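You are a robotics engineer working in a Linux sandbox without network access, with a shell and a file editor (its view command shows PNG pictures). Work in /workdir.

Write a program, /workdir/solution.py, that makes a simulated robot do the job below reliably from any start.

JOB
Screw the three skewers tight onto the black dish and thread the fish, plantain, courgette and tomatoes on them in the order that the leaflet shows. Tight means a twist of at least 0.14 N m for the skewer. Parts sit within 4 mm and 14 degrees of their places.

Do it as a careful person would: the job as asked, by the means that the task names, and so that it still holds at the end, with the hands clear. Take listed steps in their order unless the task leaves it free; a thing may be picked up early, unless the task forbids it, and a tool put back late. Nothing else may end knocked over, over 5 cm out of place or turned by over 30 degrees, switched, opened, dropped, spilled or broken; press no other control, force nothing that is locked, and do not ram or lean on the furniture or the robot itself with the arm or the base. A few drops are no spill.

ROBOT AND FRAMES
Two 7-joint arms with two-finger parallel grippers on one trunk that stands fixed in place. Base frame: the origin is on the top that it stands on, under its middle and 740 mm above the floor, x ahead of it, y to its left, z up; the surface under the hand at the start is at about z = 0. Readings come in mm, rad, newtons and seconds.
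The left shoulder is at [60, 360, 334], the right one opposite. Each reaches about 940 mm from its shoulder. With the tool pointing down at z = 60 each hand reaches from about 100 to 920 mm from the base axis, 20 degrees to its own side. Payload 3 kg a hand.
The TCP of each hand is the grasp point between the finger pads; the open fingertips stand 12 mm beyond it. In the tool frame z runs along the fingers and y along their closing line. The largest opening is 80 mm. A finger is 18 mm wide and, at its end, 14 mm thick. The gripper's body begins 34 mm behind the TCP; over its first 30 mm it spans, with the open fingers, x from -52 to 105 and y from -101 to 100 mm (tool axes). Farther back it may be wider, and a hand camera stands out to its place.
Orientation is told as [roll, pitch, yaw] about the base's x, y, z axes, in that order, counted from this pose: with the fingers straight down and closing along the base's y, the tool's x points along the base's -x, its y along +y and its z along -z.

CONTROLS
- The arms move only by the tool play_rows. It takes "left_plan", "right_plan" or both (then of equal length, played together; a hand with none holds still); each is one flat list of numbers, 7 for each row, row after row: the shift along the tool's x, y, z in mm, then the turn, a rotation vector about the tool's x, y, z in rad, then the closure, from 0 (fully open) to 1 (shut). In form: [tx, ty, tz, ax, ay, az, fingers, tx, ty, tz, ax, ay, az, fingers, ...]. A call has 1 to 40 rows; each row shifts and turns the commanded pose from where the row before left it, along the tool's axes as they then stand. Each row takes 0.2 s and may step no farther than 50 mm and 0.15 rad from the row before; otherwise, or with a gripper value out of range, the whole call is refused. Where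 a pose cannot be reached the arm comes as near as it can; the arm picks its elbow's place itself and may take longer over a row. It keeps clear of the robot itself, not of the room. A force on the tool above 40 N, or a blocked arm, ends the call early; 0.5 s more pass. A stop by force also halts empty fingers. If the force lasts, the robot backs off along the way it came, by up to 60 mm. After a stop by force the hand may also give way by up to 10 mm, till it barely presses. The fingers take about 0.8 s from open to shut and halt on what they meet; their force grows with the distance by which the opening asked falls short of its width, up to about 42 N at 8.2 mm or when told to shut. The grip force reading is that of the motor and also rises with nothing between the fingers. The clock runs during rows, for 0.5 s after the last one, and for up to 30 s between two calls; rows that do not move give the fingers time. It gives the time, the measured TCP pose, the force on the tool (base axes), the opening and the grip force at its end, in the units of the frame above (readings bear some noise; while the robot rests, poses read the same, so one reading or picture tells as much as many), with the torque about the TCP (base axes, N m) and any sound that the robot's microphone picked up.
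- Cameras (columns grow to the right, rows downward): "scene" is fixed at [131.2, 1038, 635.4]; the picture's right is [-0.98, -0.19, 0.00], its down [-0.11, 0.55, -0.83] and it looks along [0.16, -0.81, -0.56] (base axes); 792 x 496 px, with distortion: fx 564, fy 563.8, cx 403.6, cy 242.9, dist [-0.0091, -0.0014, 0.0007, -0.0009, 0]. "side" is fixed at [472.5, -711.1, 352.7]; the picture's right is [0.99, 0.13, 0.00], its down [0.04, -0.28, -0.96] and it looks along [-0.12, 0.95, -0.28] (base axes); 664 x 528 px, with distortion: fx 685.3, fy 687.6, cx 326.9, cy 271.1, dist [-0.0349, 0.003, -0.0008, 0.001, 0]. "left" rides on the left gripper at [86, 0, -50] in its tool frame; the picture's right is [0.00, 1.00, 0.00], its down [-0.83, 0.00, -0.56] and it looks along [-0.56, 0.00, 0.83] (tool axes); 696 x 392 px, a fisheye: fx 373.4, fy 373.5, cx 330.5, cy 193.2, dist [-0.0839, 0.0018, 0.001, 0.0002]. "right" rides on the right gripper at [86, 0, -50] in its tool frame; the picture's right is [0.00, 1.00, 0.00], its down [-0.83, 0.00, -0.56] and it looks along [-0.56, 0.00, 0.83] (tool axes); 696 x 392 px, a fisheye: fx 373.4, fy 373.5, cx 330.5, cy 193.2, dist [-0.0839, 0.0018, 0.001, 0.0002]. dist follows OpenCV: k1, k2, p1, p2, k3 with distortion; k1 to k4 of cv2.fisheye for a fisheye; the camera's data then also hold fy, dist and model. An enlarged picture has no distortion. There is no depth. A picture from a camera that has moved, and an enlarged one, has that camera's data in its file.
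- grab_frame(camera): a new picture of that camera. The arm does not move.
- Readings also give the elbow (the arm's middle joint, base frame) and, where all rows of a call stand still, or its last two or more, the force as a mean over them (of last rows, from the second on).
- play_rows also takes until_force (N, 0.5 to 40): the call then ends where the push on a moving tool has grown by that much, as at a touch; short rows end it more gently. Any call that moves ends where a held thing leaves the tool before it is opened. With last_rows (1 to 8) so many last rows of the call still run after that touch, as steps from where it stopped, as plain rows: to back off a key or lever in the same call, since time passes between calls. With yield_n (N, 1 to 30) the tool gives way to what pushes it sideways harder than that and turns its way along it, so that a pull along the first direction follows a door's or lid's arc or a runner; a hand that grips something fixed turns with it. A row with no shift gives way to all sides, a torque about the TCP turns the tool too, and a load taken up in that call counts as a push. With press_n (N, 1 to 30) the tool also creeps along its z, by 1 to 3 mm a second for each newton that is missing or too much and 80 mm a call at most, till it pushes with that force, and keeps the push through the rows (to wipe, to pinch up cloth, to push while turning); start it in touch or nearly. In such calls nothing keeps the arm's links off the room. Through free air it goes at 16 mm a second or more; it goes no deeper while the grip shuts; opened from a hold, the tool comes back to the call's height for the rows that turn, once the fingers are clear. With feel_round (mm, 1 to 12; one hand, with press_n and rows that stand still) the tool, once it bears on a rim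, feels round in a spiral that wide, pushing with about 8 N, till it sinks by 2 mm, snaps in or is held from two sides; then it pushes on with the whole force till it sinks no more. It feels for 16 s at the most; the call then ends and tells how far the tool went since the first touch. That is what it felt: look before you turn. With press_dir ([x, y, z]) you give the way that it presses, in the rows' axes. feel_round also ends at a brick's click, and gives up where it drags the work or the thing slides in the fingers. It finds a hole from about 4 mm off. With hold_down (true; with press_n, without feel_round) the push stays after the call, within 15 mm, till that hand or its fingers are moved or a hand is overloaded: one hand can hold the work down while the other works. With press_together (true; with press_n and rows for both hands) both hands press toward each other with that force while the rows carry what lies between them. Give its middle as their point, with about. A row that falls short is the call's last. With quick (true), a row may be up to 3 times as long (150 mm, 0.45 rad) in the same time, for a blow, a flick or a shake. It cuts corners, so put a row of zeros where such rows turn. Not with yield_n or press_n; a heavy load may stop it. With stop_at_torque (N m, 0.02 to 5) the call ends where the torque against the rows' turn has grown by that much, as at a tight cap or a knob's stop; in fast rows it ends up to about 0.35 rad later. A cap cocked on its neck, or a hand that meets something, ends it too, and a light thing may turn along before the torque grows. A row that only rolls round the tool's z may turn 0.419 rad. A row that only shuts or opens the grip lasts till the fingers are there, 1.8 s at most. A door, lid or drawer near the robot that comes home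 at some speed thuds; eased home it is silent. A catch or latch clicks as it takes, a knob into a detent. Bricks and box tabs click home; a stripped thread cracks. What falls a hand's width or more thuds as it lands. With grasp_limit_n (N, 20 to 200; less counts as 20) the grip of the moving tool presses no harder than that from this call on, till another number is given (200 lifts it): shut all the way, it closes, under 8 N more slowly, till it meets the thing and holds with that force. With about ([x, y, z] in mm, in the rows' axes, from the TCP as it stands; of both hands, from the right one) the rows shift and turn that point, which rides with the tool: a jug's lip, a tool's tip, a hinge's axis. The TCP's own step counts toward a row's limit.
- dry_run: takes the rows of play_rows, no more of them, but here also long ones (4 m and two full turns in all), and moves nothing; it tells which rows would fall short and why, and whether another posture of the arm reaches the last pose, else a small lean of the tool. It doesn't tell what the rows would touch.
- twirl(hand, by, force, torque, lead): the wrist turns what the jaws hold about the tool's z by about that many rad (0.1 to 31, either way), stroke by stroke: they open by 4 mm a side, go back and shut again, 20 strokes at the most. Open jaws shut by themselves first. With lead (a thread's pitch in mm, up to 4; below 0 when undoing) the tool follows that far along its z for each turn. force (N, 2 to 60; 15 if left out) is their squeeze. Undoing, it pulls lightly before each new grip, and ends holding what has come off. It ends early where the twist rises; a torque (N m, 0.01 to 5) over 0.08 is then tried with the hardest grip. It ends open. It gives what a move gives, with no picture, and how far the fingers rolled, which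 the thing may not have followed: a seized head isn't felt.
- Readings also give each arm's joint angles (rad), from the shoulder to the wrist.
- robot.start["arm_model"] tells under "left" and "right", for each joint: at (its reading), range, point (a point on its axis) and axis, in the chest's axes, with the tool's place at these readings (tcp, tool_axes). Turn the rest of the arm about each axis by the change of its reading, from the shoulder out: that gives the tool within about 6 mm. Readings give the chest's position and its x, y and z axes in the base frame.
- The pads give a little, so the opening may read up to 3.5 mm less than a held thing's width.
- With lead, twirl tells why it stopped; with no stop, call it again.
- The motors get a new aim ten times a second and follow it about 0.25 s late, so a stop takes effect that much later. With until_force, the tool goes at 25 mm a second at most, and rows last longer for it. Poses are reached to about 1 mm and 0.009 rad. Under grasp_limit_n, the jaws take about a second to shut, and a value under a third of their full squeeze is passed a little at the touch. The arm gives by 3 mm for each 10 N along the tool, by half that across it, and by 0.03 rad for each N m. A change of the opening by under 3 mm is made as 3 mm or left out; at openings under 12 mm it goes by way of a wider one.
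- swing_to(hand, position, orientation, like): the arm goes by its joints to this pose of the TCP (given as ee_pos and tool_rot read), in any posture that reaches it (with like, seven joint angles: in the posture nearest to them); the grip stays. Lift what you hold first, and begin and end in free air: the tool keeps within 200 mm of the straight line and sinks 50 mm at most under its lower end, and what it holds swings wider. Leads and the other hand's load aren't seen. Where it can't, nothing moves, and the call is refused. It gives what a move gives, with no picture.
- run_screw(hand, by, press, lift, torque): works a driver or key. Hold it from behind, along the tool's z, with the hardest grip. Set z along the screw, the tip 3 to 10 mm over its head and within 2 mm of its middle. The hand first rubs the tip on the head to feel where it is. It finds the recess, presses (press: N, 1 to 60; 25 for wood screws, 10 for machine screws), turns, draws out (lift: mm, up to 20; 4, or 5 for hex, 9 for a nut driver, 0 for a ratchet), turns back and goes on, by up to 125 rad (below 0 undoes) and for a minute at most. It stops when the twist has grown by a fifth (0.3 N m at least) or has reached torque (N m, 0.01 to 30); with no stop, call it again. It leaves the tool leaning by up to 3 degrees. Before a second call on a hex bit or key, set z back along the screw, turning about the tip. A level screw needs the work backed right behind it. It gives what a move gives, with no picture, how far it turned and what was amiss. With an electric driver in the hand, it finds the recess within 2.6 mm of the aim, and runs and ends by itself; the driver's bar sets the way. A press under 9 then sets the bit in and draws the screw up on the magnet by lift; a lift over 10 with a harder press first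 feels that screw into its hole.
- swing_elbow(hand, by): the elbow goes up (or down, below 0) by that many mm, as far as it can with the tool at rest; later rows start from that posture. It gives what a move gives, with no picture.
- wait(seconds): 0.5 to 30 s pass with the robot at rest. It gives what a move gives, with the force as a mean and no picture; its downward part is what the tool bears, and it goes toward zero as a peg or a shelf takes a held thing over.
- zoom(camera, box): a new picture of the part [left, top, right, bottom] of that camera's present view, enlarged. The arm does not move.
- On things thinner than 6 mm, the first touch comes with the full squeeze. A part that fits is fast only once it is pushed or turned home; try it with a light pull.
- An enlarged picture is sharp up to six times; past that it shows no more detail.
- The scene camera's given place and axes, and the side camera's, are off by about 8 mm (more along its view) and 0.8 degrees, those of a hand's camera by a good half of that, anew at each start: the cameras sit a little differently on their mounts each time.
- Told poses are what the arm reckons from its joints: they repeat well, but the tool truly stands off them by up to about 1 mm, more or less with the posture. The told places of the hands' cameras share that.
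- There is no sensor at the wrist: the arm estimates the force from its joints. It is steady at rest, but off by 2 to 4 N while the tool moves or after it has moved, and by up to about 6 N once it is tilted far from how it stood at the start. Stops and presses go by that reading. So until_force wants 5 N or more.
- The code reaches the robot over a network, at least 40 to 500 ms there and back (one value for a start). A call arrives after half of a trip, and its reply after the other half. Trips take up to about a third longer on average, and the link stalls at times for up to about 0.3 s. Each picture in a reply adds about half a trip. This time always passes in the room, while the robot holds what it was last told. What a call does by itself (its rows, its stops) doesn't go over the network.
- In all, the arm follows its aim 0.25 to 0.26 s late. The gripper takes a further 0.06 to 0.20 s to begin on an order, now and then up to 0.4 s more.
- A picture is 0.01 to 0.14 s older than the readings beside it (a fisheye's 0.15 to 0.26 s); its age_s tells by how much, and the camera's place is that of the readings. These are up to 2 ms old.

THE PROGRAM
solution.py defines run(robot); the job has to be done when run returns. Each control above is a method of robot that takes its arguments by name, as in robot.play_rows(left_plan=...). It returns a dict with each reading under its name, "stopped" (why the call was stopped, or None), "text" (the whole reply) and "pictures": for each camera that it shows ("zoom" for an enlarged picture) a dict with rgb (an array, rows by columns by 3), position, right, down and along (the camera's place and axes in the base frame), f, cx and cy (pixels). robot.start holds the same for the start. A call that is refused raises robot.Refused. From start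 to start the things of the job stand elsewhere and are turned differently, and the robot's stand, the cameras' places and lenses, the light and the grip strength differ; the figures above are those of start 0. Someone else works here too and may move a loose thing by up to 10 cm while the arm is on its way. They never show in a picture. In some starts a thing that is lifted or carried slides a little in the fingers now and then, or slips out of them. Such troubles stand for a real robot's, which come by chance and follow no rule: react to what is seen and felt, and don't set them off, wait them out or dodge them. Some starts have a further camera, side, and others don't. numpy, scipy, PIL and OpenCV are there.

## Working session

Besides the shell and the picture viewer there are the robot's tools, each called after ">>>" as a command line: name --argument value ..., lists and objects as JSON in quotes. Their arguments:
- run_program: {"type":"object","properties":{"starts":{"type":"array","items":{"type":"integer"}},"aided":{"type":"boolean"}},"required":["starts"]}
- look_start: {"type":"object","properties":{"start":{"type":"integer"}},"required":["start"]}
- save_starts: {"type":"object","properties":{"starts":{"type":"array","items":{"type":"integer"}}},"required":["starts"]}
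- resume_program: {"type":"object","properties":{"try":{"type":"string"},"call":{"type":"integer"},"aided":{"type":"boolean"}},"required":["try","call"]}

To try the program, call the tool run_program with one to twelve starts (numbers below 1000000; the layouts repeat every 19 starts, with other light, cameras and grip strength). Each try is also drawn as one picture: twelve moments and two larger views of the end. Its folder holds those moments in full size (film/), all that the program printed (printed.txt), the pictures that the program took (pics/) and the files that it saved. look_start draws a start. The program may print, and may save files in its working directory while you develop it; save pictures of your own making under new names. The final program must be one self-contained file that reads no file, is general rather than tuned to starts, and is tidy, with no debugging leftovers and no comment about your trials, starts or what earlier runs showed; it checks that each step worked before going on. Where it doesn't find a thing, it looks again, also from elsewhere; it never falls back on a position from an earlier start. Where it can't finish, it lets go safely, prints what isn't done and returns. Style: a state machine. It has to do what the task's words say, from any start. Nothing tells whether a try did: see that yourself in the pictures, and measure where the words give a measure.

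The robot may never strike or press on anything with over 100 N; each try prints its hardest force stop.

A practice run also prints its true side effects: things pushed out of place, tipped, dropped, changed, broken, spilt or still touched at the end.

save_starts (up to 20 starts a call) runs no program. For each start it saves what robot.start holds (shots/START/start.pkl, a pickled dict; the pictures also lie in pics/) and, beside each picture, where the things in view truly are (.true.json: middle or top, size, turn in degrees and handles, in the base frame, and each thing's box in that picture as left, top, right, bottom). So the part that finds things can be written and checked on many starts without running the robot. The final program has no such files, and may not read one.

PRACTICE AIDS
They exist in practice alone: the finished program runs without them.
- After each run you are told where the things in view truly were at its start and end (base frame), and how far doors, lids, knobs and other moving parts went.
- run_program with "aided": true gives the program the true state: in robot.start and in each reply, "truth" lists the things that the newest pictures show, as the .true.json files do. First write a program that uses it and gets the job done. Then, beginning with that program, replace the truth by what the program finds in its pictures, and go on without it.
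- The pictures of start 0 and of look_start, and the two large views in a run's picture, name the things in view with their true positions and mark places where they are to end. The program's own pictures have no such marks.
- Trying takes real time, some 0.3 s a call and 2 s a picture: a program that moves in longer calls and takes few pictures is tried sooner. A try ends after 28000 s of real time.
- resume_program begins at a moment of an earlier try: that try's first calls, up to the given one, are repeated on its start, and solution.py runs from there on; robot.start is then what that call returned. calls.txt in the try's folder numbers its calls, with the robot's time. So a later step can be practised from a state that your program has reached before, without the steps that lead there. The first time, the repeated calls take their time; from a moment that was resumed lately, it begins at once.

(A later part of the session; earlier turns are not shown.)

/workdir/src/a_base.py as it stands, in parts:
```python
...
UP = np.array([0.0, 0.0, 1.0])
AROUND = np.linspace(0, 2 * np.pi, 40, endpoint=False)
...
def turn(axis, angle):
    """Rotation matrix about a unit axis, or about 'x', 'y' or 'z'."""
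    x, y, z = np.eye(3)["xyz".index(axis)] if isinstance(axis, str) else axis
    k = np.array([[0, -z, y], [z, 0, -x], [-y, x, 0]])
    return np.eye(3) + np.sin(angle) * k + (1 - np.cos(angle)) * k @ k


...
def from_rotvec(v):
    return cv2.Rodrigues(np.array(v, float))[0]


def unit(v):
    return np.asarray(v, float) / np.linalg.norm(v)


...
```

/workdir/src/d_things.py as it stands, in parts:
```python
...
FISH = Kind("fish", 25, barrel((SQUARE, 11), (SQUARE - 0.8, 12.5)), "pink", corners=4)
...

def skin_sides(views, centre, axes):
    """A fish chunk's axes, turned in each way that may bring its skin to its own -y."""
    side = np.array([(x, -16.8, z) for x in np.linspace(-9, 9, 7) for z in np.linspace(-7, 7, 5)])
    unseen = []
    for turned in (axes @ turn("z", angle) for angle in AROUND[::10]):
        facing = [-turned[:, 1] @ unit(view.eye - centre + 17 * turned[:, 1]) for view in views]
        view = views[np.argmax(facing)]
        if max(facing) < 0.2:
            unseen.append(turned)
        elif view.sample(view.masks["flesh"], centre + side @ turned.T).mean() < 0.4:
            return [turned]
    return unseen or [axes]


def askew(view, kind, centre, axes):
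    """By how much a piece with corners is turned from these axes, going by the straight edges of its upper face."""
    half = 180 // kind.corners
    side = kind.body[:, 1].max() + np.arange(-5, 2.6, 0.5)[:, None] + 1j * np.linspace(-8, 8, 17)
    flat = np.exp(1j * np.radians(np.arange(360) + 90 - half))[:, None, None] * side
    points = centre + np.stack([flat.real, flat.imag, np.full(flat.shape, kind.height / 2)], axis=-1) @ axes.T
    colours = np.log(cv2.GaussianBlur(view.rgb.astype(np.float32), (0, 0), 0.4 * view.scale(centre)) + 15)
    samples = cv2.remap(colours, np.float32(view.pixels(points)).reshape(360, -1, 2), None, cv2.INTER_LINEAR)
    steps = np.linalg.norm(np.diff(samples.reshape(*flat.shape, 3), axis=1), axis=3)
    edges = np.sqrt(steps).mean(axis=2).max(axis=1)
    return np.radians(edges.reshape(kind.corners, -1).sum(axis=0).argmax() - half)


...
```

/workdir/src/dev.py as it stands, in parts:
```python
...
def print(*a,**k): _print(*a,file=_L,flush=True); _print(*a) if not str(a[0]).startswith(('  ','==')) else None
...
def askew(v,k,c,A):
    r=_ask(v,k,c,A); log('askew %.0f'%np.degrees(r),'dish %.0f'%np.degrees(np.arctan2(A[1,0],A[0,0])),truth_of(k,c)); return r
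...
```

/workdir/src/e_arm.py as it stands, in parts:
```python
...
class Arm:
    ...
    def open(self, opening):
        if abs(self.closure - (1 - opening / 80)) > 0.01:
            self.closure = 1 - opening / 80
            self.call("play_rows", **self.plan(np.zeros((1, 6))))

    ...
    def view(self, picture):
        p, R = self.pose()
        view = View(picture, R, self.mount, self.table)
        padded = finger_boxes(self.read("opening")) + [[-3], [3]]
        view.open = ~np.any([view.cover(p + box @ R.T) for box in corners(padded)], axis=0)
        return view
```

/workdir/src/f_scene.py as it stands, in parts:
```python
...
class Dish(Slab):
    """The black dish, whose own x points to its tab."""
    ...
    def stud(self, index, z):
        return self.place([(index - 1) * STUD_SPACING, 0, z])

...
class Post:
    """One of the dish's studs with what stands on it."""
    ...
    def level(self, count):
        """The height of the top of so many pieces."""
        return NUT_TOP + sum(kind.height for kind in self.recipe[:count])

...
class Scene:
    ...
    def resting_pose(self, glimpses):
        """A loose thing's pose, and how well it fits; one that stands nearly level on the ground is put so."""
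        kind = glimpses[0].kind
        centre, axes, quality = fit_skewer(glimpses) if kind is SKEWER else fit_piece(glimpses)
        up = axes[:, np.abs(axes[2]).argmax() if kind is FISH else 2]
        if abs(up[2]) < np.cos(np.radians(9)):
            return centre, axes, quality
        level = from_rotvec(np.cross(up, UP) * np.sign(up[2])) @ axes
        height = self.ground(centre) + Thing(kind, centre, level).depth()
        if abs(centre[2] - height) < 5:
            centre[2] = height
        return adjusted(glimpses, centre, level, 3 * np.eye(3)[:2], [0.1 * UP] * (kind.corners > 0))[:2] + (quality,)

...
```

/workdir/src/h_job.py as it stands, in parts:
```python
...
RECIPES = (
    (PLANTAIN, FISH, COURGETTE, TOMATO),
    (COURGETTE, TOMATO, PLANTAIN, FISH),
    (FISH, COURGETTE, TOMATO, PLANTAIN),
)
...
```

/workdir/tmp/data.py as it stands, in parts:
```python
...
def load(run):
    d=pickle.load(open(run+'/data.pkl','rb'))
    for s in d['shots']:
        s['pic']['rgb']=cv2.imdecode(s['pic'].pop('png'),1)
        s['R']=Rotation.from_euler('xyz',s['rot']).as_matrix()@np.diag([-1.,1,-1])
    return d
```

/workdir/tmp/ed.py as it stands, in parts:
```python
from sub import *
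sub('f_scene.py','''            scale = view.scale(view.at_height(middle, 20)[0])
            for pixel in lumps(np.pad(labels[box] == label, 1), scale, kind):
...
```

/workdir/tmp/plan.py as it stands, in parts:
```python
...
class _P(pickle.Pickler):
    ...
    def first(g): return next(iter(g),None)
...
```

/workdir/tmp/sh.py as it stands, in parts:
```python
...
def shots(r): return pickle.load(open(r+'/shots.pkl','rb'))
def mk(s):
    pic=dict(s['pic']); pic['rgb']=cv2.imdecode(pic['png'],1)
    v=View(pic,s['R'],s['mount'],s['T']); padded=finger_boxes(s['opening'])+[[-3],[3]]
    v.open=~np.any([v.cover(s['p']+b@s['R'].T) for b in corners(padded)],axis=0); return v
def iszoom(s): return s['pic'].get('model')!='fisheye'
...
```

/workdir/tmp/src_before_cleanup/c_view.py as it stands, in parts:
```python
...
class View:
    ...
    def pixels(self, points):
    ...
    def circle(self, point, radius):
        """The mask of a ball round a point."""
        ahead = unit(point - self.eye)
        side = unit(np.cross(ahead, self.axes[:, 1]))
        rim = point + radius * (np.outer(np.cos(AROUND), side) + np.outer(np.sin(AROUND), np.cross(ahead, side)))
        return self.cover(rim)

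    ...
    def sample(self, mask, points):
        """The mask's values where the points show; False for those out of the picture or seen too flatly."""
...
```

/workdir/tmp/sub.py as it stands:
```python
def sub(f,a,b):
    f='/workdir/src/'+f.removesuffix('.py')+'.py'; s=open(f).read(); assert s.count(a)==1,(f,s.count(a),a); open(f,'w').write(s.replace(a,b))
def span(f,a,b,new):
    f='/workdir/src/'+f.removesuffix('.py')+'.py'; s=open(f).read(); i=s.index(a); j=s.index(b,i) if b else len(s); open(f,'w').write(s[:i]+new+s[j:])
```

```bash
cd /workdir; cat src/g_plan.py; sed -n 330,350p src/h_job.py
```

```text
from f_scene import *

CRUISE = 235.0
CRUISE_GAP = 15.0
STROKE = 3 * np.pi / TEETH  # a tooth and a half: a nut that follows the fingers looks most unlike before
LEANS = np.radians([0, 15, 30, 45, 55, -15, -30, -45, -60, -75, 65, 75, 87])
LYING_LEANS = np.radians([45, 60, 75, 87, 110, 130, -50, -70, -87, -110, -130])
YAWS = np.arange(24) * np.pi / 12
SWING_GAP = 20.0
HAND_BALLS = np.r_[
    balls([(0, y, 4) for y in (-40, 40)], 16),
    balls([(0, y, -43) for y in (-9, 9)], 41),
    balls([(0, y, -57) for y in np.linspace(-75, 75, 5)], 26),
    balls((68, 0, -71), 27),
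    balls([(0, 0, z) for z in np.linspace(-130, -210, 4)], 44),
]


def robot_bounds(parked):
    """The room round the trunk and a parked arm that the robot keeps the other arm out of, as balls."""
    _, _, points, axes = parked.joints.forward(parked.joints.posture(*parked.parking[0]))
    shoulder = points[0]
    return np.r_[
        balls([(60, side * 360, 101) for side in (1, -1)], 114),
        column(-28, 0, 150, 52),
        balls([(-25, 0, z) for z in range(180, 800, 30)], 18),
        balls(np.linspace(shoulder - 154 * UP, shoulder, 5), 68),
        balls(np.linspace(shoulder, points[2], 10), 80),
        balls(np.linspace(shoulder - 79 * axes[1], shoulder + 79 * axes[1], 5), 80),
    ]


def apart(some, others):
    """The least distance between two sets of balls."""
    return (distance.cdist(some[:, :3], others[:, :3]) - some[:, 3:] - others[:, 3]).min()


def hand_balls(p, R):
    return np.c_[HAND_BALLS[:, :3] @ R.T + p, HAND_BALLS[:, 3]]


def body_gap(arm, posture):
    """How far the hand, the wrist and the forearm keep from those bounds, and the hand from its own shoulder."""
    p, R, points, _ = arm.joints.forward(posture)
    hand = hand_balls(p, R)
    links = np.r_[balls(np.linspace(points[6], points[5], 3), 45), balls(np.linspace(points[5], points[3], 8), 76)]
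    shoulder = balls(np.linspace(points[0] - 154 * UP, points[0] - 14 * UP, 5), 83)
    return min(apart(np.r_[hand, links], arm.bounds), apart(hand, shoulder))


def clearance(obstacles, p, R, boxes):
    """How far the boxes of a hand at this pose keep from the obstacles, up to 25 mm."""
    local = (obstacles[:, :3] - p) @ R
    slack = obstacles[:, 3:] + 25
    near = ((local > boxes[:, 0].min(axis=0) - slack) & (local < boxes[:, 1].max(axis=0) + slack)).all(axis=1)
    outside = np.maximum(np.maximum(boxes[:, 0] - local[near, None], local[near, None] - boxes[:, 1]), 0)
    return (np.linalg.norm(outside, axis=2) - obstacles[near, 3:]).min(initial=25)


def gap(obstacles, p, R, boxes):
    """The clearance with the table and the wall counted in; the table's height is known best."""
    placed = corners(boxes).reshape(-1, 3) @ R.T + p
    return min(clearance(obstacles, p, R, boxes), 2 * placed[:, 2].min(), WALL + 25 - placed[:, 0].max())


def arm_gap(arm, obstacles, posture):
    """How far the forearm and the wrist keep from the wall and the obstacles."""
    _, _, points, axes = arm.joints.forward(posture)
    elbow, wrist = points[3], points[5]
    housing = wrist - 78 * arm.outward * axes[5]  # the forearm holds the wrist from one side
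    links = np.r_[balls(np.linspace(elbow, wrist, 4)[1:], 75), balls(np.linspace(elbow, housing, 6)[2:], 62)]
    others = obstacles[len(ROBOT_COLUMNS) :]
    return min(apart(links, others) if len(others) else 200, WALL + 25 - (links[:, 0] + links[:, 3]).max())


def around(obstacles, point, radius):
    """The robot's columns and the other obstacles near a point of the table."""
    near = np.linalg.norm(obstacles[:, :2] - point[:2], axis=1) < radius
    near[: len(ROBOT_COLUMNS)] = True
    return obstacles[near]


def cruise(held):
    """The height at which a hand, with what it holds, passes over the skewers."""
    return CRUISE + 95 * (held is not None and held.kind is SKEWER)


class Descent:
    """A hand's way down: from the top straight down to where it is ready, and on to its end."""

    def __init__(self, arm, p, R, opening, back=45 * UP, held=None, drawback=0.0, stroke=0.0, margin=2.5):
        self.arm, self.p, self.R, self.opening = arm, p, R, opening
        self.held, self.drawback, self.margin = held, drawback, margin
        self.turned = turn("z", -stroke) @ R
        self.ready = p + back
        self.top = np.r_[self.ready[:2], cruise(held)]

    def possible(self, obstacles):
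        """Whether the whole way is within reach and free."""
        joints, boxes = self.arm.joints, hand_boxes(self.opening)
        posture = joints.posture(self.top, self.R)
        if posture is None or body_gap(self.arm, posture) < SWING_GAP + 3:
            return False
        for p, R in [(p, self.R) for p in (*np.linspace(self.top, self.ready, 3), self.p)] + [(self.p, self.turned)]:
            posture = joints.solve(p, R, posture)
            if posture is None or arm_gap(self.arm, obstacles, posture) < 5 or body_gap(self.arm, posture) < -6:
                return False
        way = np.r_[np.linspace(self.p, self.ready, 6), np.linspace(self.ready, self.top, 12)[1:]]
        gaps = [gap(obstacles, p, self.R, boxes) for p in way]
        return min(*gaps, gap(obstacles, self.p, self.turned, boxes)) >= self.margin and gaps[-1] > CRUISE_GAP

    def cost(self, obstacles):
        """Low for an upright hand with room round it, a relaxed wrist and a middling reach."""
        boxes = hand_boxes(self.opening)
        from_robot = apart(hand_balls(self.p, self.R), self.arm.bounds)
        room = gap(obstacles, self.p, self.R, boxes) if from_robot > -6 else 0
        if room < self.margin:
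            return np.inf
        lowest = self.p[2] + (corners(boxes) @ self.R[2]).min()
        beside = clearance(obstacles[obstacles[:, 2] + obstacles[:, 3] > lowest], self.p, self.R, boxes)
        out = self.p - 210 * self.R[:, 2] - self.arm.joints.shoulder
        twist = np.arccos(np.clip(-unit(out[:2]) @ unit(self.R[:2, 0] + 1e-6), -1, 1))
        lean = np.arccos(np.clip(-self.R[2, 2], -1, 1))
        cramped = 0.2 * max(0, 12 - beside) + 0.1 * max(0, 5 - room, 15 - from_robot) + max(0, 1 - from_robot)
        return cramped + 1.5 * lean + 0.1 * twist + abs(np.linalg.norm(out) - 450) / 400 + self.drawback


def usable(descents, obstacles):
    """Those of the descents that are possible, the best first."""
    descents = list(descents)
    if descents:
        obstacles = around(obstacles, descents[0].p, 400)
        nearby = around(obstacles, descents[0].p, 230)
        costs = [descent.cost(nearby) for descent in descents]
        yield from (descents[i] for i in np.argsort(costs) if costs[i] < np.inf and descents[i].possible(obstacles))


def free(arm, obstacles, posture, boxes):
    p, R = arm.joints.forward(posture)[:2]
    clear_of_robot = body_gap(arm, posture) >= min(SWING_GAP, body_gap(arm, arm.read("joint angles")) - 1)
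    return clear_of_robot and gap(obstacles, p, R, boxes) > CRUISE_GAP - 3 and arm_gap(arm, obstacles, posture) > 0


def routes(arm, obstacles, goal, boxes):
    """The postures on each free way to the goal: straight there, or drawn in so as not to sweep wide."""
    start = arm.read("joint angles")
    drawn_in = [np.r_[a, DRAWN_IN, b] for a, b in np.linspace(start, goal, 3)[:, [0, 6]]]
    for stops in ([goal], [drawn_in[1], goal], [drawn_in[0], goal], [drawn_in[2], goal], [*drawn_in[::2], goal]):
        way = np.vstack([np.linspace(a, b, 9)[1:] for a, b in zip([start, *stops], stops)])[::-1]
        if all(free(arm, obstacles, q, boxes) for q in way):
            yield stops


def viewpoint(target, R, shift=0.0):
    """The TCP's place from which the camera looks at the target, or by the shift beside it."""
    sight = R @ CAMERA_SIGHT
    p = target - R @ CAMERA + shift * R[:, 1]
    return p + sight * (CRUISE - p[2]) / sight[2]


def look_poses(arm, obstacles, target, earlier, wish=None):
    """Poses for a look at the target, from the best down; each differs from the earlier sights."""
    here, options = arm.aim, []
    for yaw, lean in itertools.product(YAWS[::2], np.radians([34, 17, 0, 50, 62])):
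        R = hand_axes(yaw, lean)
        p, sight = viewpoint(target, R), R @ CAMERA_SIGHT
        novelty = min([np.arccos(min(1, sight @ other)) for other in earlier], default=1)
        offsets = obstacles[:, :3] - target
        in_line = (offsets @ -sight > 40) & (np.linalg.norm(np.cross(offsets, sight), axis=1) < obstacles[:, 3] + 22)
        cost = np.linalg.norm(p - here[0]) / 400 + np.linalg.norm(rotvec(here[1].T @ R)) / 3
        cost += 2 * in_line.any() + 5 * max(0, 0.55 - novelty) + (0 if earlier else 8 * (1 + sight[2]))
        cost += 0 if wish is None else 4 * (sight @ wish)
        options.append((cost, p, R))
    for _, p, R in sorted(options, key=lambda option: option[0]):
        yield p, R


def taking(arm, thing, axes, p, R, **options):
    """The descent that takes a thing, and the thing as the tool's frame will have it."""
    held = Thing(thing.kind, (thing.centre - p) @ R, R.T @ axes)
    descent = Descent(arm, p, R, held.opening(), held=held, **options)
    descent.drawback += 2 * sum(abs(line @ R[:, 1]) > 0.98 for line in thing.missed)
    return descent


def grasps(arm, thing):
    """Ways to take a skewer by its rod, or a piece of food across its hole or else by its ends."""
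    kind = thing.kind
    if kind is SKEWER and thing.lies():
        for spin, lean in itertools.product(YAWS, LYING_LEANS):
            R = thing.axes @ hand_axes(spin, lean)
            for far, lift in itertools.product((16, 26, 36, 48, 60, 80), (3, 5.5, 8)) if R[2, 2] < -0.6 else []:
                p = thing.centre + far * thing.axes[:, 2] - lift * R[:, 2]
                yield taking(arm, thing, thing.axes, p, R, back=-45 * R[:, 2], drawback=lift / 5 + abs(far - 36) / 60)
        return
    if kind is SKEWER:
        p = thing.centre + GRIP_HEIGHT * thing.axes[:, 2]
        for spin, lean in itertools.product(YAWS, LEANS[:5]):
            yield taking(arm, thing, thing.axes, p, thing.axes @ hand_axes(spin, lean))
        return
    hands = [(hand_axes(spin, lean), kind is FISH and i % 6 > 0) for i, spin in enumerate(YAWS) for lean in LEANS]
    hands += [(turn("x", np.pi / 2) @ hand_axes(0, lean), True) for lean in YAWS]
    for axes, (hand, awkward) in itertools.product((thing.axes, thing.axes @ turn("y", np.pi)), hands):
        R = axes @ hand
        if axes[2, 2] > -0.5 and R[2, 2] < -0.55 and R[2, 0] > -0.3 and abs(R[2, 1]) < 0.62:
            up = unit(UP - R[2, 1] * R[:, 1])
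            best, highest = (0, 8) if kind is TOMATO else (6, (kind.body @ axes.T @ up).max() + 3)
            for lift in np.arange(best / 2, highest, 2 if kind is TOMATO else 3):
                drawback = lift / 30 + max(0, lift - best - 3) / 4 + awkward
                yield taking(arm, thing, axes, thing.centre + lift * up, R, back=-45 * R[:, 2], drawback=drawback)


def fingertip_grasps(arm, thing):
    """Ways to take a piece of food with the fingers' very ends, where there is no room for more."""
    kind = thing.kind
    axes = thing.axes if thing.axes[2, 2] > -0.5 else thing.axes @ turn("y", np.pi)
    level = axes if axes[2, 2] > 0.9 else turn("z", np.arctan2(*axes[1::-1, 2]))
    places = [(0, 0, 6), (-5, 0, 6), (0, 0, 9.5), (-5, 0, 9.5), (-9, 0, 9.5)][: {SKEWER: 0, TOMATO: 4}.get(kind)]
    for spin, lean, roll in itertools.product(YAWS, np.radians([0, 20, 40, 45, 48, 51, 55]), np.radians([0, 10, -10])):
        R = level @ hand_axes(spin, lean, roll)
        for place in places:
            drawback = np.linalg.norm(place) / 10 + 4 * abs(roll) + 2 * (kind is FISH) * abs(np.sin(2 * spin))
            yield taking(arm, thing, axes, thing.centre - R @ place, R, back=-45 * R[:, 2], drawback=drawback, margin=1)


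def carrying(arm, held, centre, axes, **options):
    """The descent that brings what the hand holds to this pose."""
    R = axes @ held.axes.T
    return Descent(arm, centre - R @ held.centre, R, held.opening(), held=held, **options)


def deliveries(arm, held, dish, post):
    """The descents that bring what the hand holds onto a stud or a skewer, turned as the leaflet shows."""
    kind = held.kind
    square = abs(held.axes[1, 2]) < 0.1 and (kind is not FISH or abs(held.axes[1]).max() > 0.99)
    secure = kind is not TOMATO or held.centre[2] < 7
    if not (square and secure and -0.3 < np.arctan2(held.axes[0, 2], -held.axes[2, 2]) < 1.05):
        return []
    spins = {FISH: [0], PLANTAIN: np.arange(5) * 0.4 * np.pi}.get(kind, YAWS)
    poses = [dish.axes @ turn("z", spin) for spin in spins]
    if kind is SKEWER:
        return [carrying(arm, held, dish.stud(post.index, NUT_TOP), axes, back=22 * UP) for axes in poses]
    depth = 29 - held.centre @ held.axes[:, 2]
    back = (depth + kind.height / 2 + 12) * UP
    return [carrying(arm, held, dish.stud(post.index, TIP - depth), axes, back=back) for axes in poses]


def free_spots(scene, obstacles):
    """Places on the bare table with room for a hand, the roomiest and most central first, off hemmed-in things."""
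    taken = ~scene.bare
    for i, j in np.round((obstacles[:, :2] - FLOOR[0, 0]) / CELL).astype(int):
        if 0 <= i < taken.shape[0] and 0 <= j < taken.shape[1]:
            taken[i, j] = True
    room = ndimage.distance_transform_edt(~taken) * CELL
    worth = np.minimum(room, 70) - np.linalg.norm((FLOOR - [380, 0]) * [1.5, 1], axis=2) / 12
    worth[room < 36] = -np.inf
    hemmed_in = [thing.centre for thing in scene.loose if thing.failures >= 3]
    for point in hemmed_in + [scene.dish.stud(post.index, 0) for post in scene.posts]:
        worth -= 50 * (np.linalg.norm(FLOOR - point[:2], axis=2) < 150)
    spots = []
    while len(spots) < 8 and np.isfinite(worth.max()):
        spots.append(FLOOR[np.unravel_index(worth.argmax(), worth.shape)])
        worth[np.linalg.norm(FLOOR - spots[-1], axis=2) < 90] = -np.inf
    return spots


def upright(held):
    """The poses in which a held thing stands, or will fall upright, each with its drawback."""
    tilts = {SKEWER: [0], TOMATO: [0, 0.2, -0.2]}.get(held.kind, [0, 0.25, -0.25, 0.5, -0.5])
    return [(held.axes.T @ turn("y", t) @ held.axes, 3 * abs(t)) for t in tilts if abs(held.axes[1, 2]) < 0.1]


def set_downs(arm, held, spot, poses):
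    """The descents that put the held thing on a spot, in one of these poses but turned any way round."""
    for yaw, (pose, drawback) in itertools.product(YAWS[::2], poses):
        axes = turn("z", yaw) @ pose
        yield carrying(arm, held, np.r_[spot, Thing(held.kind, 0 * UP, axes).depth() + 0.5], axes, drawback=drawback)


def rod_grasps(arm, dish, post):
    """Ways to take a skewer on its stud with the hand upright, so that the wrist can spin it."""
    return [Descent(arm, dish.stud(post.index, NUT_TOP + GRIP_HEIGHT + 3), hand_axes(yaw), 40) for yaw in YAWS]


def nut_grasps(arm, dish, post):
    """Ways to grip a nut and turn it, with the hand leaning so that the rod passes beside the camera."""
    for yaw, roll in itertools.product(dish.numbers[2] + YAWS, np.radians([7, -7])):
        R = hand_axes(yaw, np.radians(40), roll)
        yield Descent(arm, dish.stud(post.index, NUT_TOP + 0.5), R, 40, 25 * UP, stroke=STROKE)


def top_piece_grasps(arm, dish, post):
    """Ways to grip the piece that was threaded last and turn it straight, at once or a part of the way."""
    kind, centre = post.recipe[post.threaded], dish.stud(post.index, post.level(post.threaded + 1) - 6)
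    hands = np.radians([(40, 8), (40, -8), (50, 0), (60, 0), (75, 0)])
    strokes = {np.clip(post.askew, -most, most) for most in (0.8, 0.25)}
    for spin, (lean, roll), stroke, short in itertools.product(np.arange(48) * np.pi / 24, hands, strokes, (0, 7)):
        R = hand_axes(dish.numbers[2] + spin, lean, roll)
        held = Thing(kind, short * UP, R.T @ turn("z", post.askew) @ dish.axes)
        on_corners = (kind is FISH) * abs(np.sin(2 * (spin - post.askew)))
        drawback = 3 * abs(post.askew - stroke) + 3 * abs(roll) + 2 * on_corners + short / 10
        back = 25 * UP if roll else -45 * R[:, 2]
        yield Descent(arm, centre - short * R[:, 2], R, held.breadth() + 9, back, held, drawback, stroke, margin=1)

    def to_stand(self, arm, held):
        """Those that stand it upright on the bare table, where it can be taken anew."""
        return self.to_table(arm, held, upright(held))

    def to_table(self, arm, held, poses=None):
        """Those that put it on the bare table, as it lay unless poses are given."""
        obstacles = self.scene.obstacles(self.thing)
        for spot in free_spots(self.scene, obstacles):
            yield from usable(set_downs(arm, held, spot, [(self.thing.axes, 0)] if poses is None else poses), obstacles)

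    def good_grasps(self):
        """The usable grasps from which the thing can be brought to its post, then those that lead to a new grip."""
        obstacles, verdicts = self.scene.obstacles(self.thing), {}
        arms = sorted(self.arms, key=lambda arm: arm is not self.arm)
        onward = (self.to_post, self.to_stand, self.to_table)
        for manner, goals in ((grasps, onward), (fingertip_grasps, onward[1:])):
            passes = {arm: list(itertools.tee(usable(manner(arm, self.thing), obstacles), 3)) for arm in arms}
            for ways, arm in itertools.product(goals, arms):
                for grasp in passes[arm].pop():
                    held = grasp.held
```

```bash
cd /workdir/tmp; export OMP_NUM_THREADS=1; cat > skin4.py <<'EOF'
from ld import *
from sh import mk
import collections
C=pickle.load(open('skin2.pkl','rb'))
side = np.array([(x, -16.8, z) for x in np.linspace(-9, 9, 7) for z in np.linspace(-7, 7, 5)])
H=collections.defaultdict(list)
for r,n,Z,t,f in C:
    if t['tilt']==90: continue
    V=[mk(s) for s in Z]
    ok=[x for x in f if x[1][2]>0.55]
    if not ok: continue
    c,A,q=ok[0][1]
    Ts=[A@turn('z',a) for a in AROUND[::10]]
    i=np.argmin([abs((np.degrees(np.arctan2(-T[0,1],T[1,1]))-t['yaw']+180)%360-180) for T in Ts])
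    for j,T in enumerate(Ts):
        for v in V:
            fac=-T[:,1]@unit(v.eye-c+17*T[:,1])
            if fac>0.05:
                H[(j==i,0 if fac<.1 else 1 if fac<.2 else 2)].append([v.sample(v.masks[m],c+side@T.T).mean() for m in ('flesh','fish','metal','grey','black')]+[v.sample(~v.masks['flesh']&(v.masks['metal']|v.masks['black']|v.masks['fish']),c+side@T.T).mean()])
for k in sorted(H): print(k,len(H[k])); print(np.percentile(H[k],[0,5,50,95,100],axis=0).round(2))
EOF
python skin4.py
```

```text
(np.False_, 0) 6
[[0.   0.   0.03 0.   0.   0.  ]
 [0.06 0.1  0.12 0.04 0.   0.01]
 [0.37 0.67 0.7  0.27 0.   0.2 ]
 [0.89 0.94 0.81 0.68 0.   0.39]
 [1.   1.   0.83 0.74 0.   0.43]]
(np.False_, 1) 32
[[0.23 0.6  0.4  0.   0.   0.  ]
 [0.43 0.68 0.55 0.   0.   0.  ]
 [0.8  0.97 0.94 0.4  0.   0.07]
 [1.   1.   1.   0.76 0.07 0.54]
 [1.   1.   1.   0.77 0.29 0.74]]
(np.False_, 2) 147
[[0.46 0.6  0.   0.   0.   0.  ]
 [0.61 0.82 0.   0.   0.   0.  ]
 [1.   1.   0.77 0.   0.   0.  ]
 [1.   1.   1.   0.35 0.53 0.31]
 [1.   1.   1.   0.77 0.74 0.51]]
(np.True_, 0) 2
[[0.   0.   0.   0.   0.   0.  ]
 [0.   0.02 0.02 0.02 0.   0.02]
 [0.   0.17 0.2  0.17 0.   0.2 ]
 [0.   0.33 0.38 0.33 0.   0.38]
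 [0.   0.34 0.4  0.34 0.   0.4 ]]
(np.True_, 1) 13
[[0.   0.   0.   0.   0.   0.  ]
 [0.   0.   0.   0.   0.   0.  ]
 [0.   0.   0.   0.   0.   0.  ]
 [0.01 0.14 0.18 0.14 0.   0.18]
 [0.03 0.17 0.2  0.17 0.   0.2 ]]
(np.True_, 2) 64
[[0.   0.   0.   0.   0.   0.  ]
 [0.   0.   0.   0.   0.   0.  ]
 [0.   0.   0.   0.   0.   0.  ]
 [0.   0.2  0.2  0.19 0.   0.17]
 [0.17 0.2  0.2  0.2  0.   0.2 ]]
```

```bash
cd /workdir/tmp; export OMP_NUM_THREADS=1; cat > skin5.py <<'EOF'
from ld import *
from sh import mk
C=pickle.load(open('skin2.pkl','rb'))
side = np.array([(x, -16.8, z) for x in np.linspace(-9, 9, 7) for z in np.linspace(-7, 7, 5)])
tiles=[]
for r,n,Z,t,f in [C[i] for i in (78,0,5,12,30,44)]:
    V=[mk(s) for s in Z]
    c,A,q=[x for x in f if x[1][2]>0.55][0][1]
    Ts=[A@turn('z',a) for a in AROUND[::10]]
    i=np.argmin([abs((np.degrees(np.arctan2(-T[0,1],T[1,1]))-t['yaw']+180)%360-180) for T in Ts]); T=Ts[i]
    fac=[-T[:,1]@unit(v.eye-c+17*T[:,1]) for v in V]; v=V[int(np.argmax(fac))]
    im=v.rgb.copy()
    px=v.pixels(c+side@T.T).round().astype(int)
    print(r,n,round(max(fac),2),np.median([im[b,a] for a,b in px],axis=0),{m:round(float(v.sample(v.masks[m],c+side@T.T).mean()),2) for m in v.masks if v.sample(v.masks[m],c+side@T.T).any()})
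    for a,b in px: cv2.circle(im,(int(a),int(b)),1,(255,255,0),-1)
    tiles.append(cv2.resize(im,(300,300)))
cv2.imwrite('a.png',np.vstack([np.hstack(tiles[:3]),np.hstack(tiles[3:])])[...,::-1])
EOF
python skin5.py
```

```text
061_start121 565 0.2 [ 82. 110.  92.] {'table': 0.09}
/041_start43 364 0.41 [26. 44. 67.] {'blue': 1.0}
/041_start44 419 0.39 [69. 94. 76.] {'table': 0.03}
/041_start46 713 0.39 [58. 83. 66.] {}
/045_start61 324 0.48 [56. 74. 56.] {'table': 0.29}
/054_start52 365 0.52 [42. 58. 48.] {}
```

View /workdir/tmp/a.png

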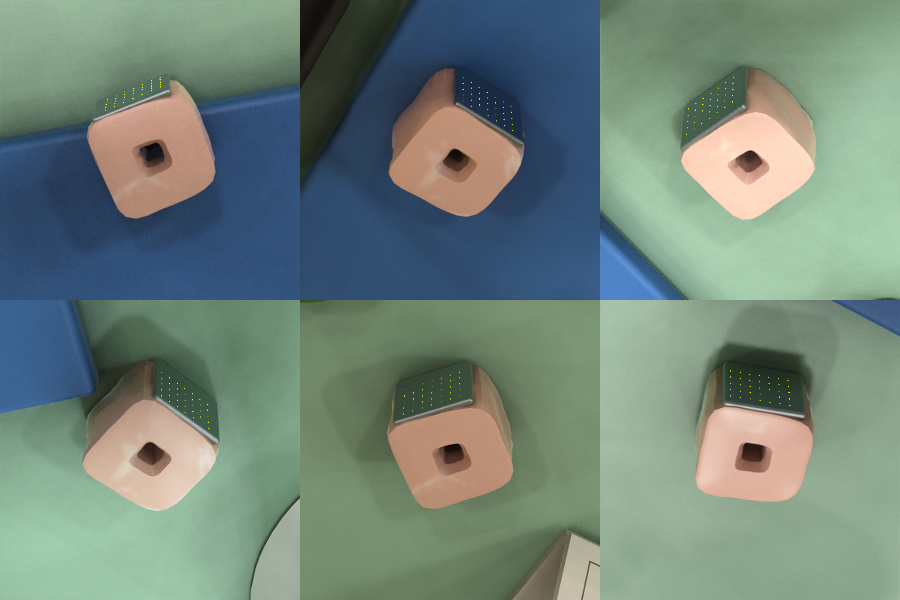

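```bash
cd /workdir/tmp; export OMP_NUM_THREADS=1; cat > skin6.py <<'EOF'
from ld import *
from sh import mk
side = np.array([(x, -16.8, z) for x in np.linspace(-9, 9, 7) for z in np.linspace(-7, 7, 5)])
out=[]
for r in sorted(x for g in ['041*','045*','05[45]*','06*'] for x in glob.glob('/workdir/runs/'+g)):
    try: S=shots(r)
    except Exception: continue
    for s in S:
        if s['state']=='inspect' and iszoom(s) and s['kind']=='fish' and s['truth']:
            out.append((r[-12:],s))
print(len(out), out[0][1]['post'], out[0][1]['dish'], out[0][1]['thing'])
pickle.dump(out,open('skin6.pkl','wb'))
EOF
python skin6.py
```

```text
77 (2, 0) [359.73 -74.15   4.7 ] (array([351.75,  92.74,  24.5 ]), array([[-0.07,  1.  , -0.  ],
       [-1.  , -0.07, -0.  ],
       [-0.  ,  0.  ,  1.  ]]))
```

```bash
cd /workdir/tmp; export OMP_NUM_THREADS=1; cat > skin7.py <<'EOF'
from ld import *
from sh import mk
import collections
side = np.array([(x, -16.8, z) for x in np.linspace(-9, 9, 7) for z in np.linspace(-7, 7, 5)])
H=collections.defaultdict(list); tiles=[]; best=[]
for r,s in pickle.load(open('skin6.pkl','rb')):
    d=Dish(*s['dish']); i,n=s['post']; post=Post(i,RECIPES[i]) if 'RECIPES' in globals() else Post(i,h_job.RECIPES[i])
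    place=d.stud(i,post.level(n)+12.5)
    T=[t for t in s['truth'] if 'fish' in t['name'] and np.linalg.norm(t['centre']-place)<8]
    if not T: continue
    t=T[0]; v=mk(s)
    a=askew(v,FISH,place,d.axes); A=turn('z',a)@d.axes
    off=(t['yaw']-np.degrees(d.numbers[2]+a)+180)%360-180
    row=[]
    for j in range(4):
        B=A@turn('z',j*np.pi/2); fac=-B[:,1]@unit(v.eye-place+17*B[:,1])
        sh_=[v.sample(v.masks[m],place+side@B.T).mean() for m in ('flesh','pink')]
        row.append(round(fac,2))
        if fac>0.1 and abs(off)<20 : H[(j==0,fac>0.25)].append(sh_)
    best.append(row[0])
    if abs(off)>20: print(r,s['n'],round(off),row)
    if row[0]>0.15 and len(tiles)<12:
        im=v.rgb.copy()
        for x,y in v.pixels(place+side@A.T).round().astype(int): cv2.circle(im,(int(x),int(y)),1,(255,255,0),-1)
        tiles.append(cv2.resize(im,(230,230)))
for k in sorted(H): print(k,len(H[k])); print(np.percentile(H[k],[0,5,50,95,100],axis=0).round(2).T)
print(np.percentile(best,[0,10,25,50,75,90,100]))
while len(tiles)%4: tiles.append(0*tiles[0])
cv2.imwrite('a.png',np.vstack([np.hstack(tiles[i:i+4]) for i in range(0,len(tiles),4)])[...,::-1])
EOF
python skin7.py
```

```text
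/055_start56 1111 -179 [np.float64(-0.22), np.float64(-0.08), np.float64(0.06), np.float64(-0.08)]
061_start121 623 89 [np.float64(-0.07), np.float64(-0.0), np.float64(-0.06), np.float64(-0.13)]
(False, np.False_) 7
[[0.   0.21 0.86 1.   1.  ]
 [0.   0.1  0.74 1.   1.  ]]
(False, np.True_) 33
[[0.43 0.73 0.97 1.   1.  ]
 [0.43 0.56 0.94 1.   1.  ]]
(True, np.False_) 10
[[0.   0.   0.   0.05 0.09]
 [0.   0.   0.   0.   0.  ]]
(True, np.True_) 10
[[0.   0.   0.   0.17 0.2 ]
 [0.   0.   0.   0.   0.  ]]
[-0.63 -0.43 -0.2  -0.07  0.17  0.27  0.5 ]
```

View /workdir/tmp/a.png

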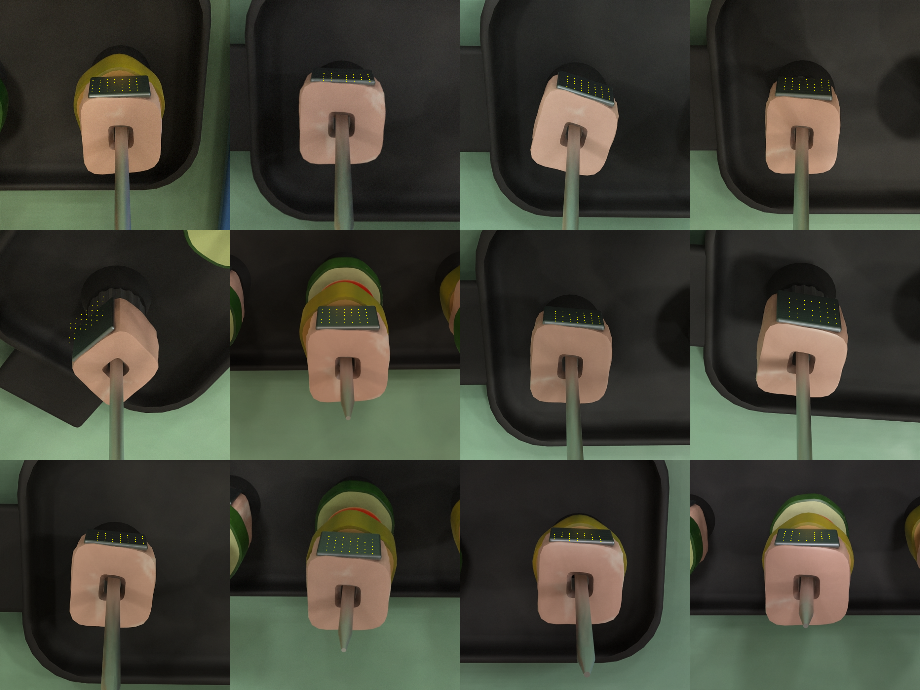

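```bash
cd /workdir/tmp; export OMP_NUM_THREADS=1; cat sub.py; cat > p1.py <<'EOF'
from sub import *
span('d_things.py','def skin_sides','def askew','''def skin_showing(view, centre, axes):
    """Above 0 where a view shows a fish chunk's -y side as skin, below 0 as flesh; the squarer on, the more."""
    side = centre + [(x, -16.8, z) for x in np.linspace(-9, 9, 7) for z in np.linspace(-7, 7, 5)] @ axes.T
    facing = -axes[:, 1] @ unit(view.eye - side.mean(axis=0))
    return max(facing - 0.08, 0) * np.mean(view.sample(view.open, side) * (0.3 - view.sample(view.masks["flesh"], side)))


def skin_sides(views, centre, axes):
    """A fish chunk's axes, turned in each way that may bring its skin to its own -y, the likeliest first."""
    options = [axes @ turn("z", angle) for angle in AROUND[::10]]
    showing = np.array([sum(skin_showing(view, centre, turned) for view in views) for turned in options])
    first, *others = np.argsort(-showing, kind="stable")
    return [options[first]] + [options[i] for i in others if showing[first] < 0.03 and showing[i] > -0.03]


''')
sub('f_scene.py','np.cos(np.radians(9))','np.cos(np.radians(14))')
EOF
python p1.py; cat > skin8.py <<'EOF'
from ld import *
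from sh import mk
import collections
C=pickle.load(open('skin2.pkl','rb')); T=collections.Counter()
for r,n,Z,t,f in C:
    if t['tilt']==90: continue
    V=[mk(s) for s in Z]
    for k,(raw,(c,A,q)) in enumerate(f,2):
        if q<0.55: continue
        if 9<np.degrees(np.arccos(np.abs(A[2]).max()))<14: A=from_rotvec(np.cross(A[:,2],UP))@A
        o=skin_sides(V[:k],c,A)
        offs=[abs((np.degrees(np.arctan2(-B[0,1],B[1,1]))-t['yaw']+180)%360-180) for B in o]
        res=('sure' if len(o)==1 else 'open', 'first' if offs[0]<30 else 'among' if min(offs)<30 else 'WRONG')
        T[(k,)+res]+=1
        if res[1]=='WRONG' or r.endswith('121') and n==565: print(r,n,k,res,np.round(offs),[round(sum(skin_showing(v,c,A@turn('z',a)) for v in V[:k]),3) for a in AROUND[::10]])
print(sorted(T.items()))
EOF
python skin8.py
```

```text
def sub(f,a,b):
    f='/workdir/src/'+f.removesuffix('.py')+'.py'; s=open(f).read(); assert s.count(a)==1,(f,s.count(a),a); open(f,'w').write(s.replace(a,b))
def span(f,a,b,new):
    f='/workdir/src/'+f.removesuffix('.py')+'.py'; s=open(f).read(); i=s.index(a); j=s.index(b,i) if b else len(s); open(f,'w').write(s[:i]+new+s[j:])
061_start121 565 2 ('open', 'first') [  1. 179.  89.] [np.float64(0.024), np.float64(-0.264), np.float64(0.0), np.float64(0.0)]
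061_start121 565 3 ('sure', 'first') [1.] [np.float64(0.048), np.float64(-0.284), np.float64(0.0), np.float64(0.0)]
061_start121 565 4 ('sure', 'first') [0.] [np.float64(0.0), np.float64(0.062), np.float64(-0.282), np.float64(0.0)]
[((2, 'open', 'among'), 22), ((2, 'open', 'first'), 26), ((2, 'sure', 'first'), 29), ((3, 'open', 'among'), 4), ((3, 'open', 'first'), 5), ((3, 'sure', 'first'), 40), ((4, 'open', 'first'), 1), ((4, 'sure', 'first'), 10)]
```

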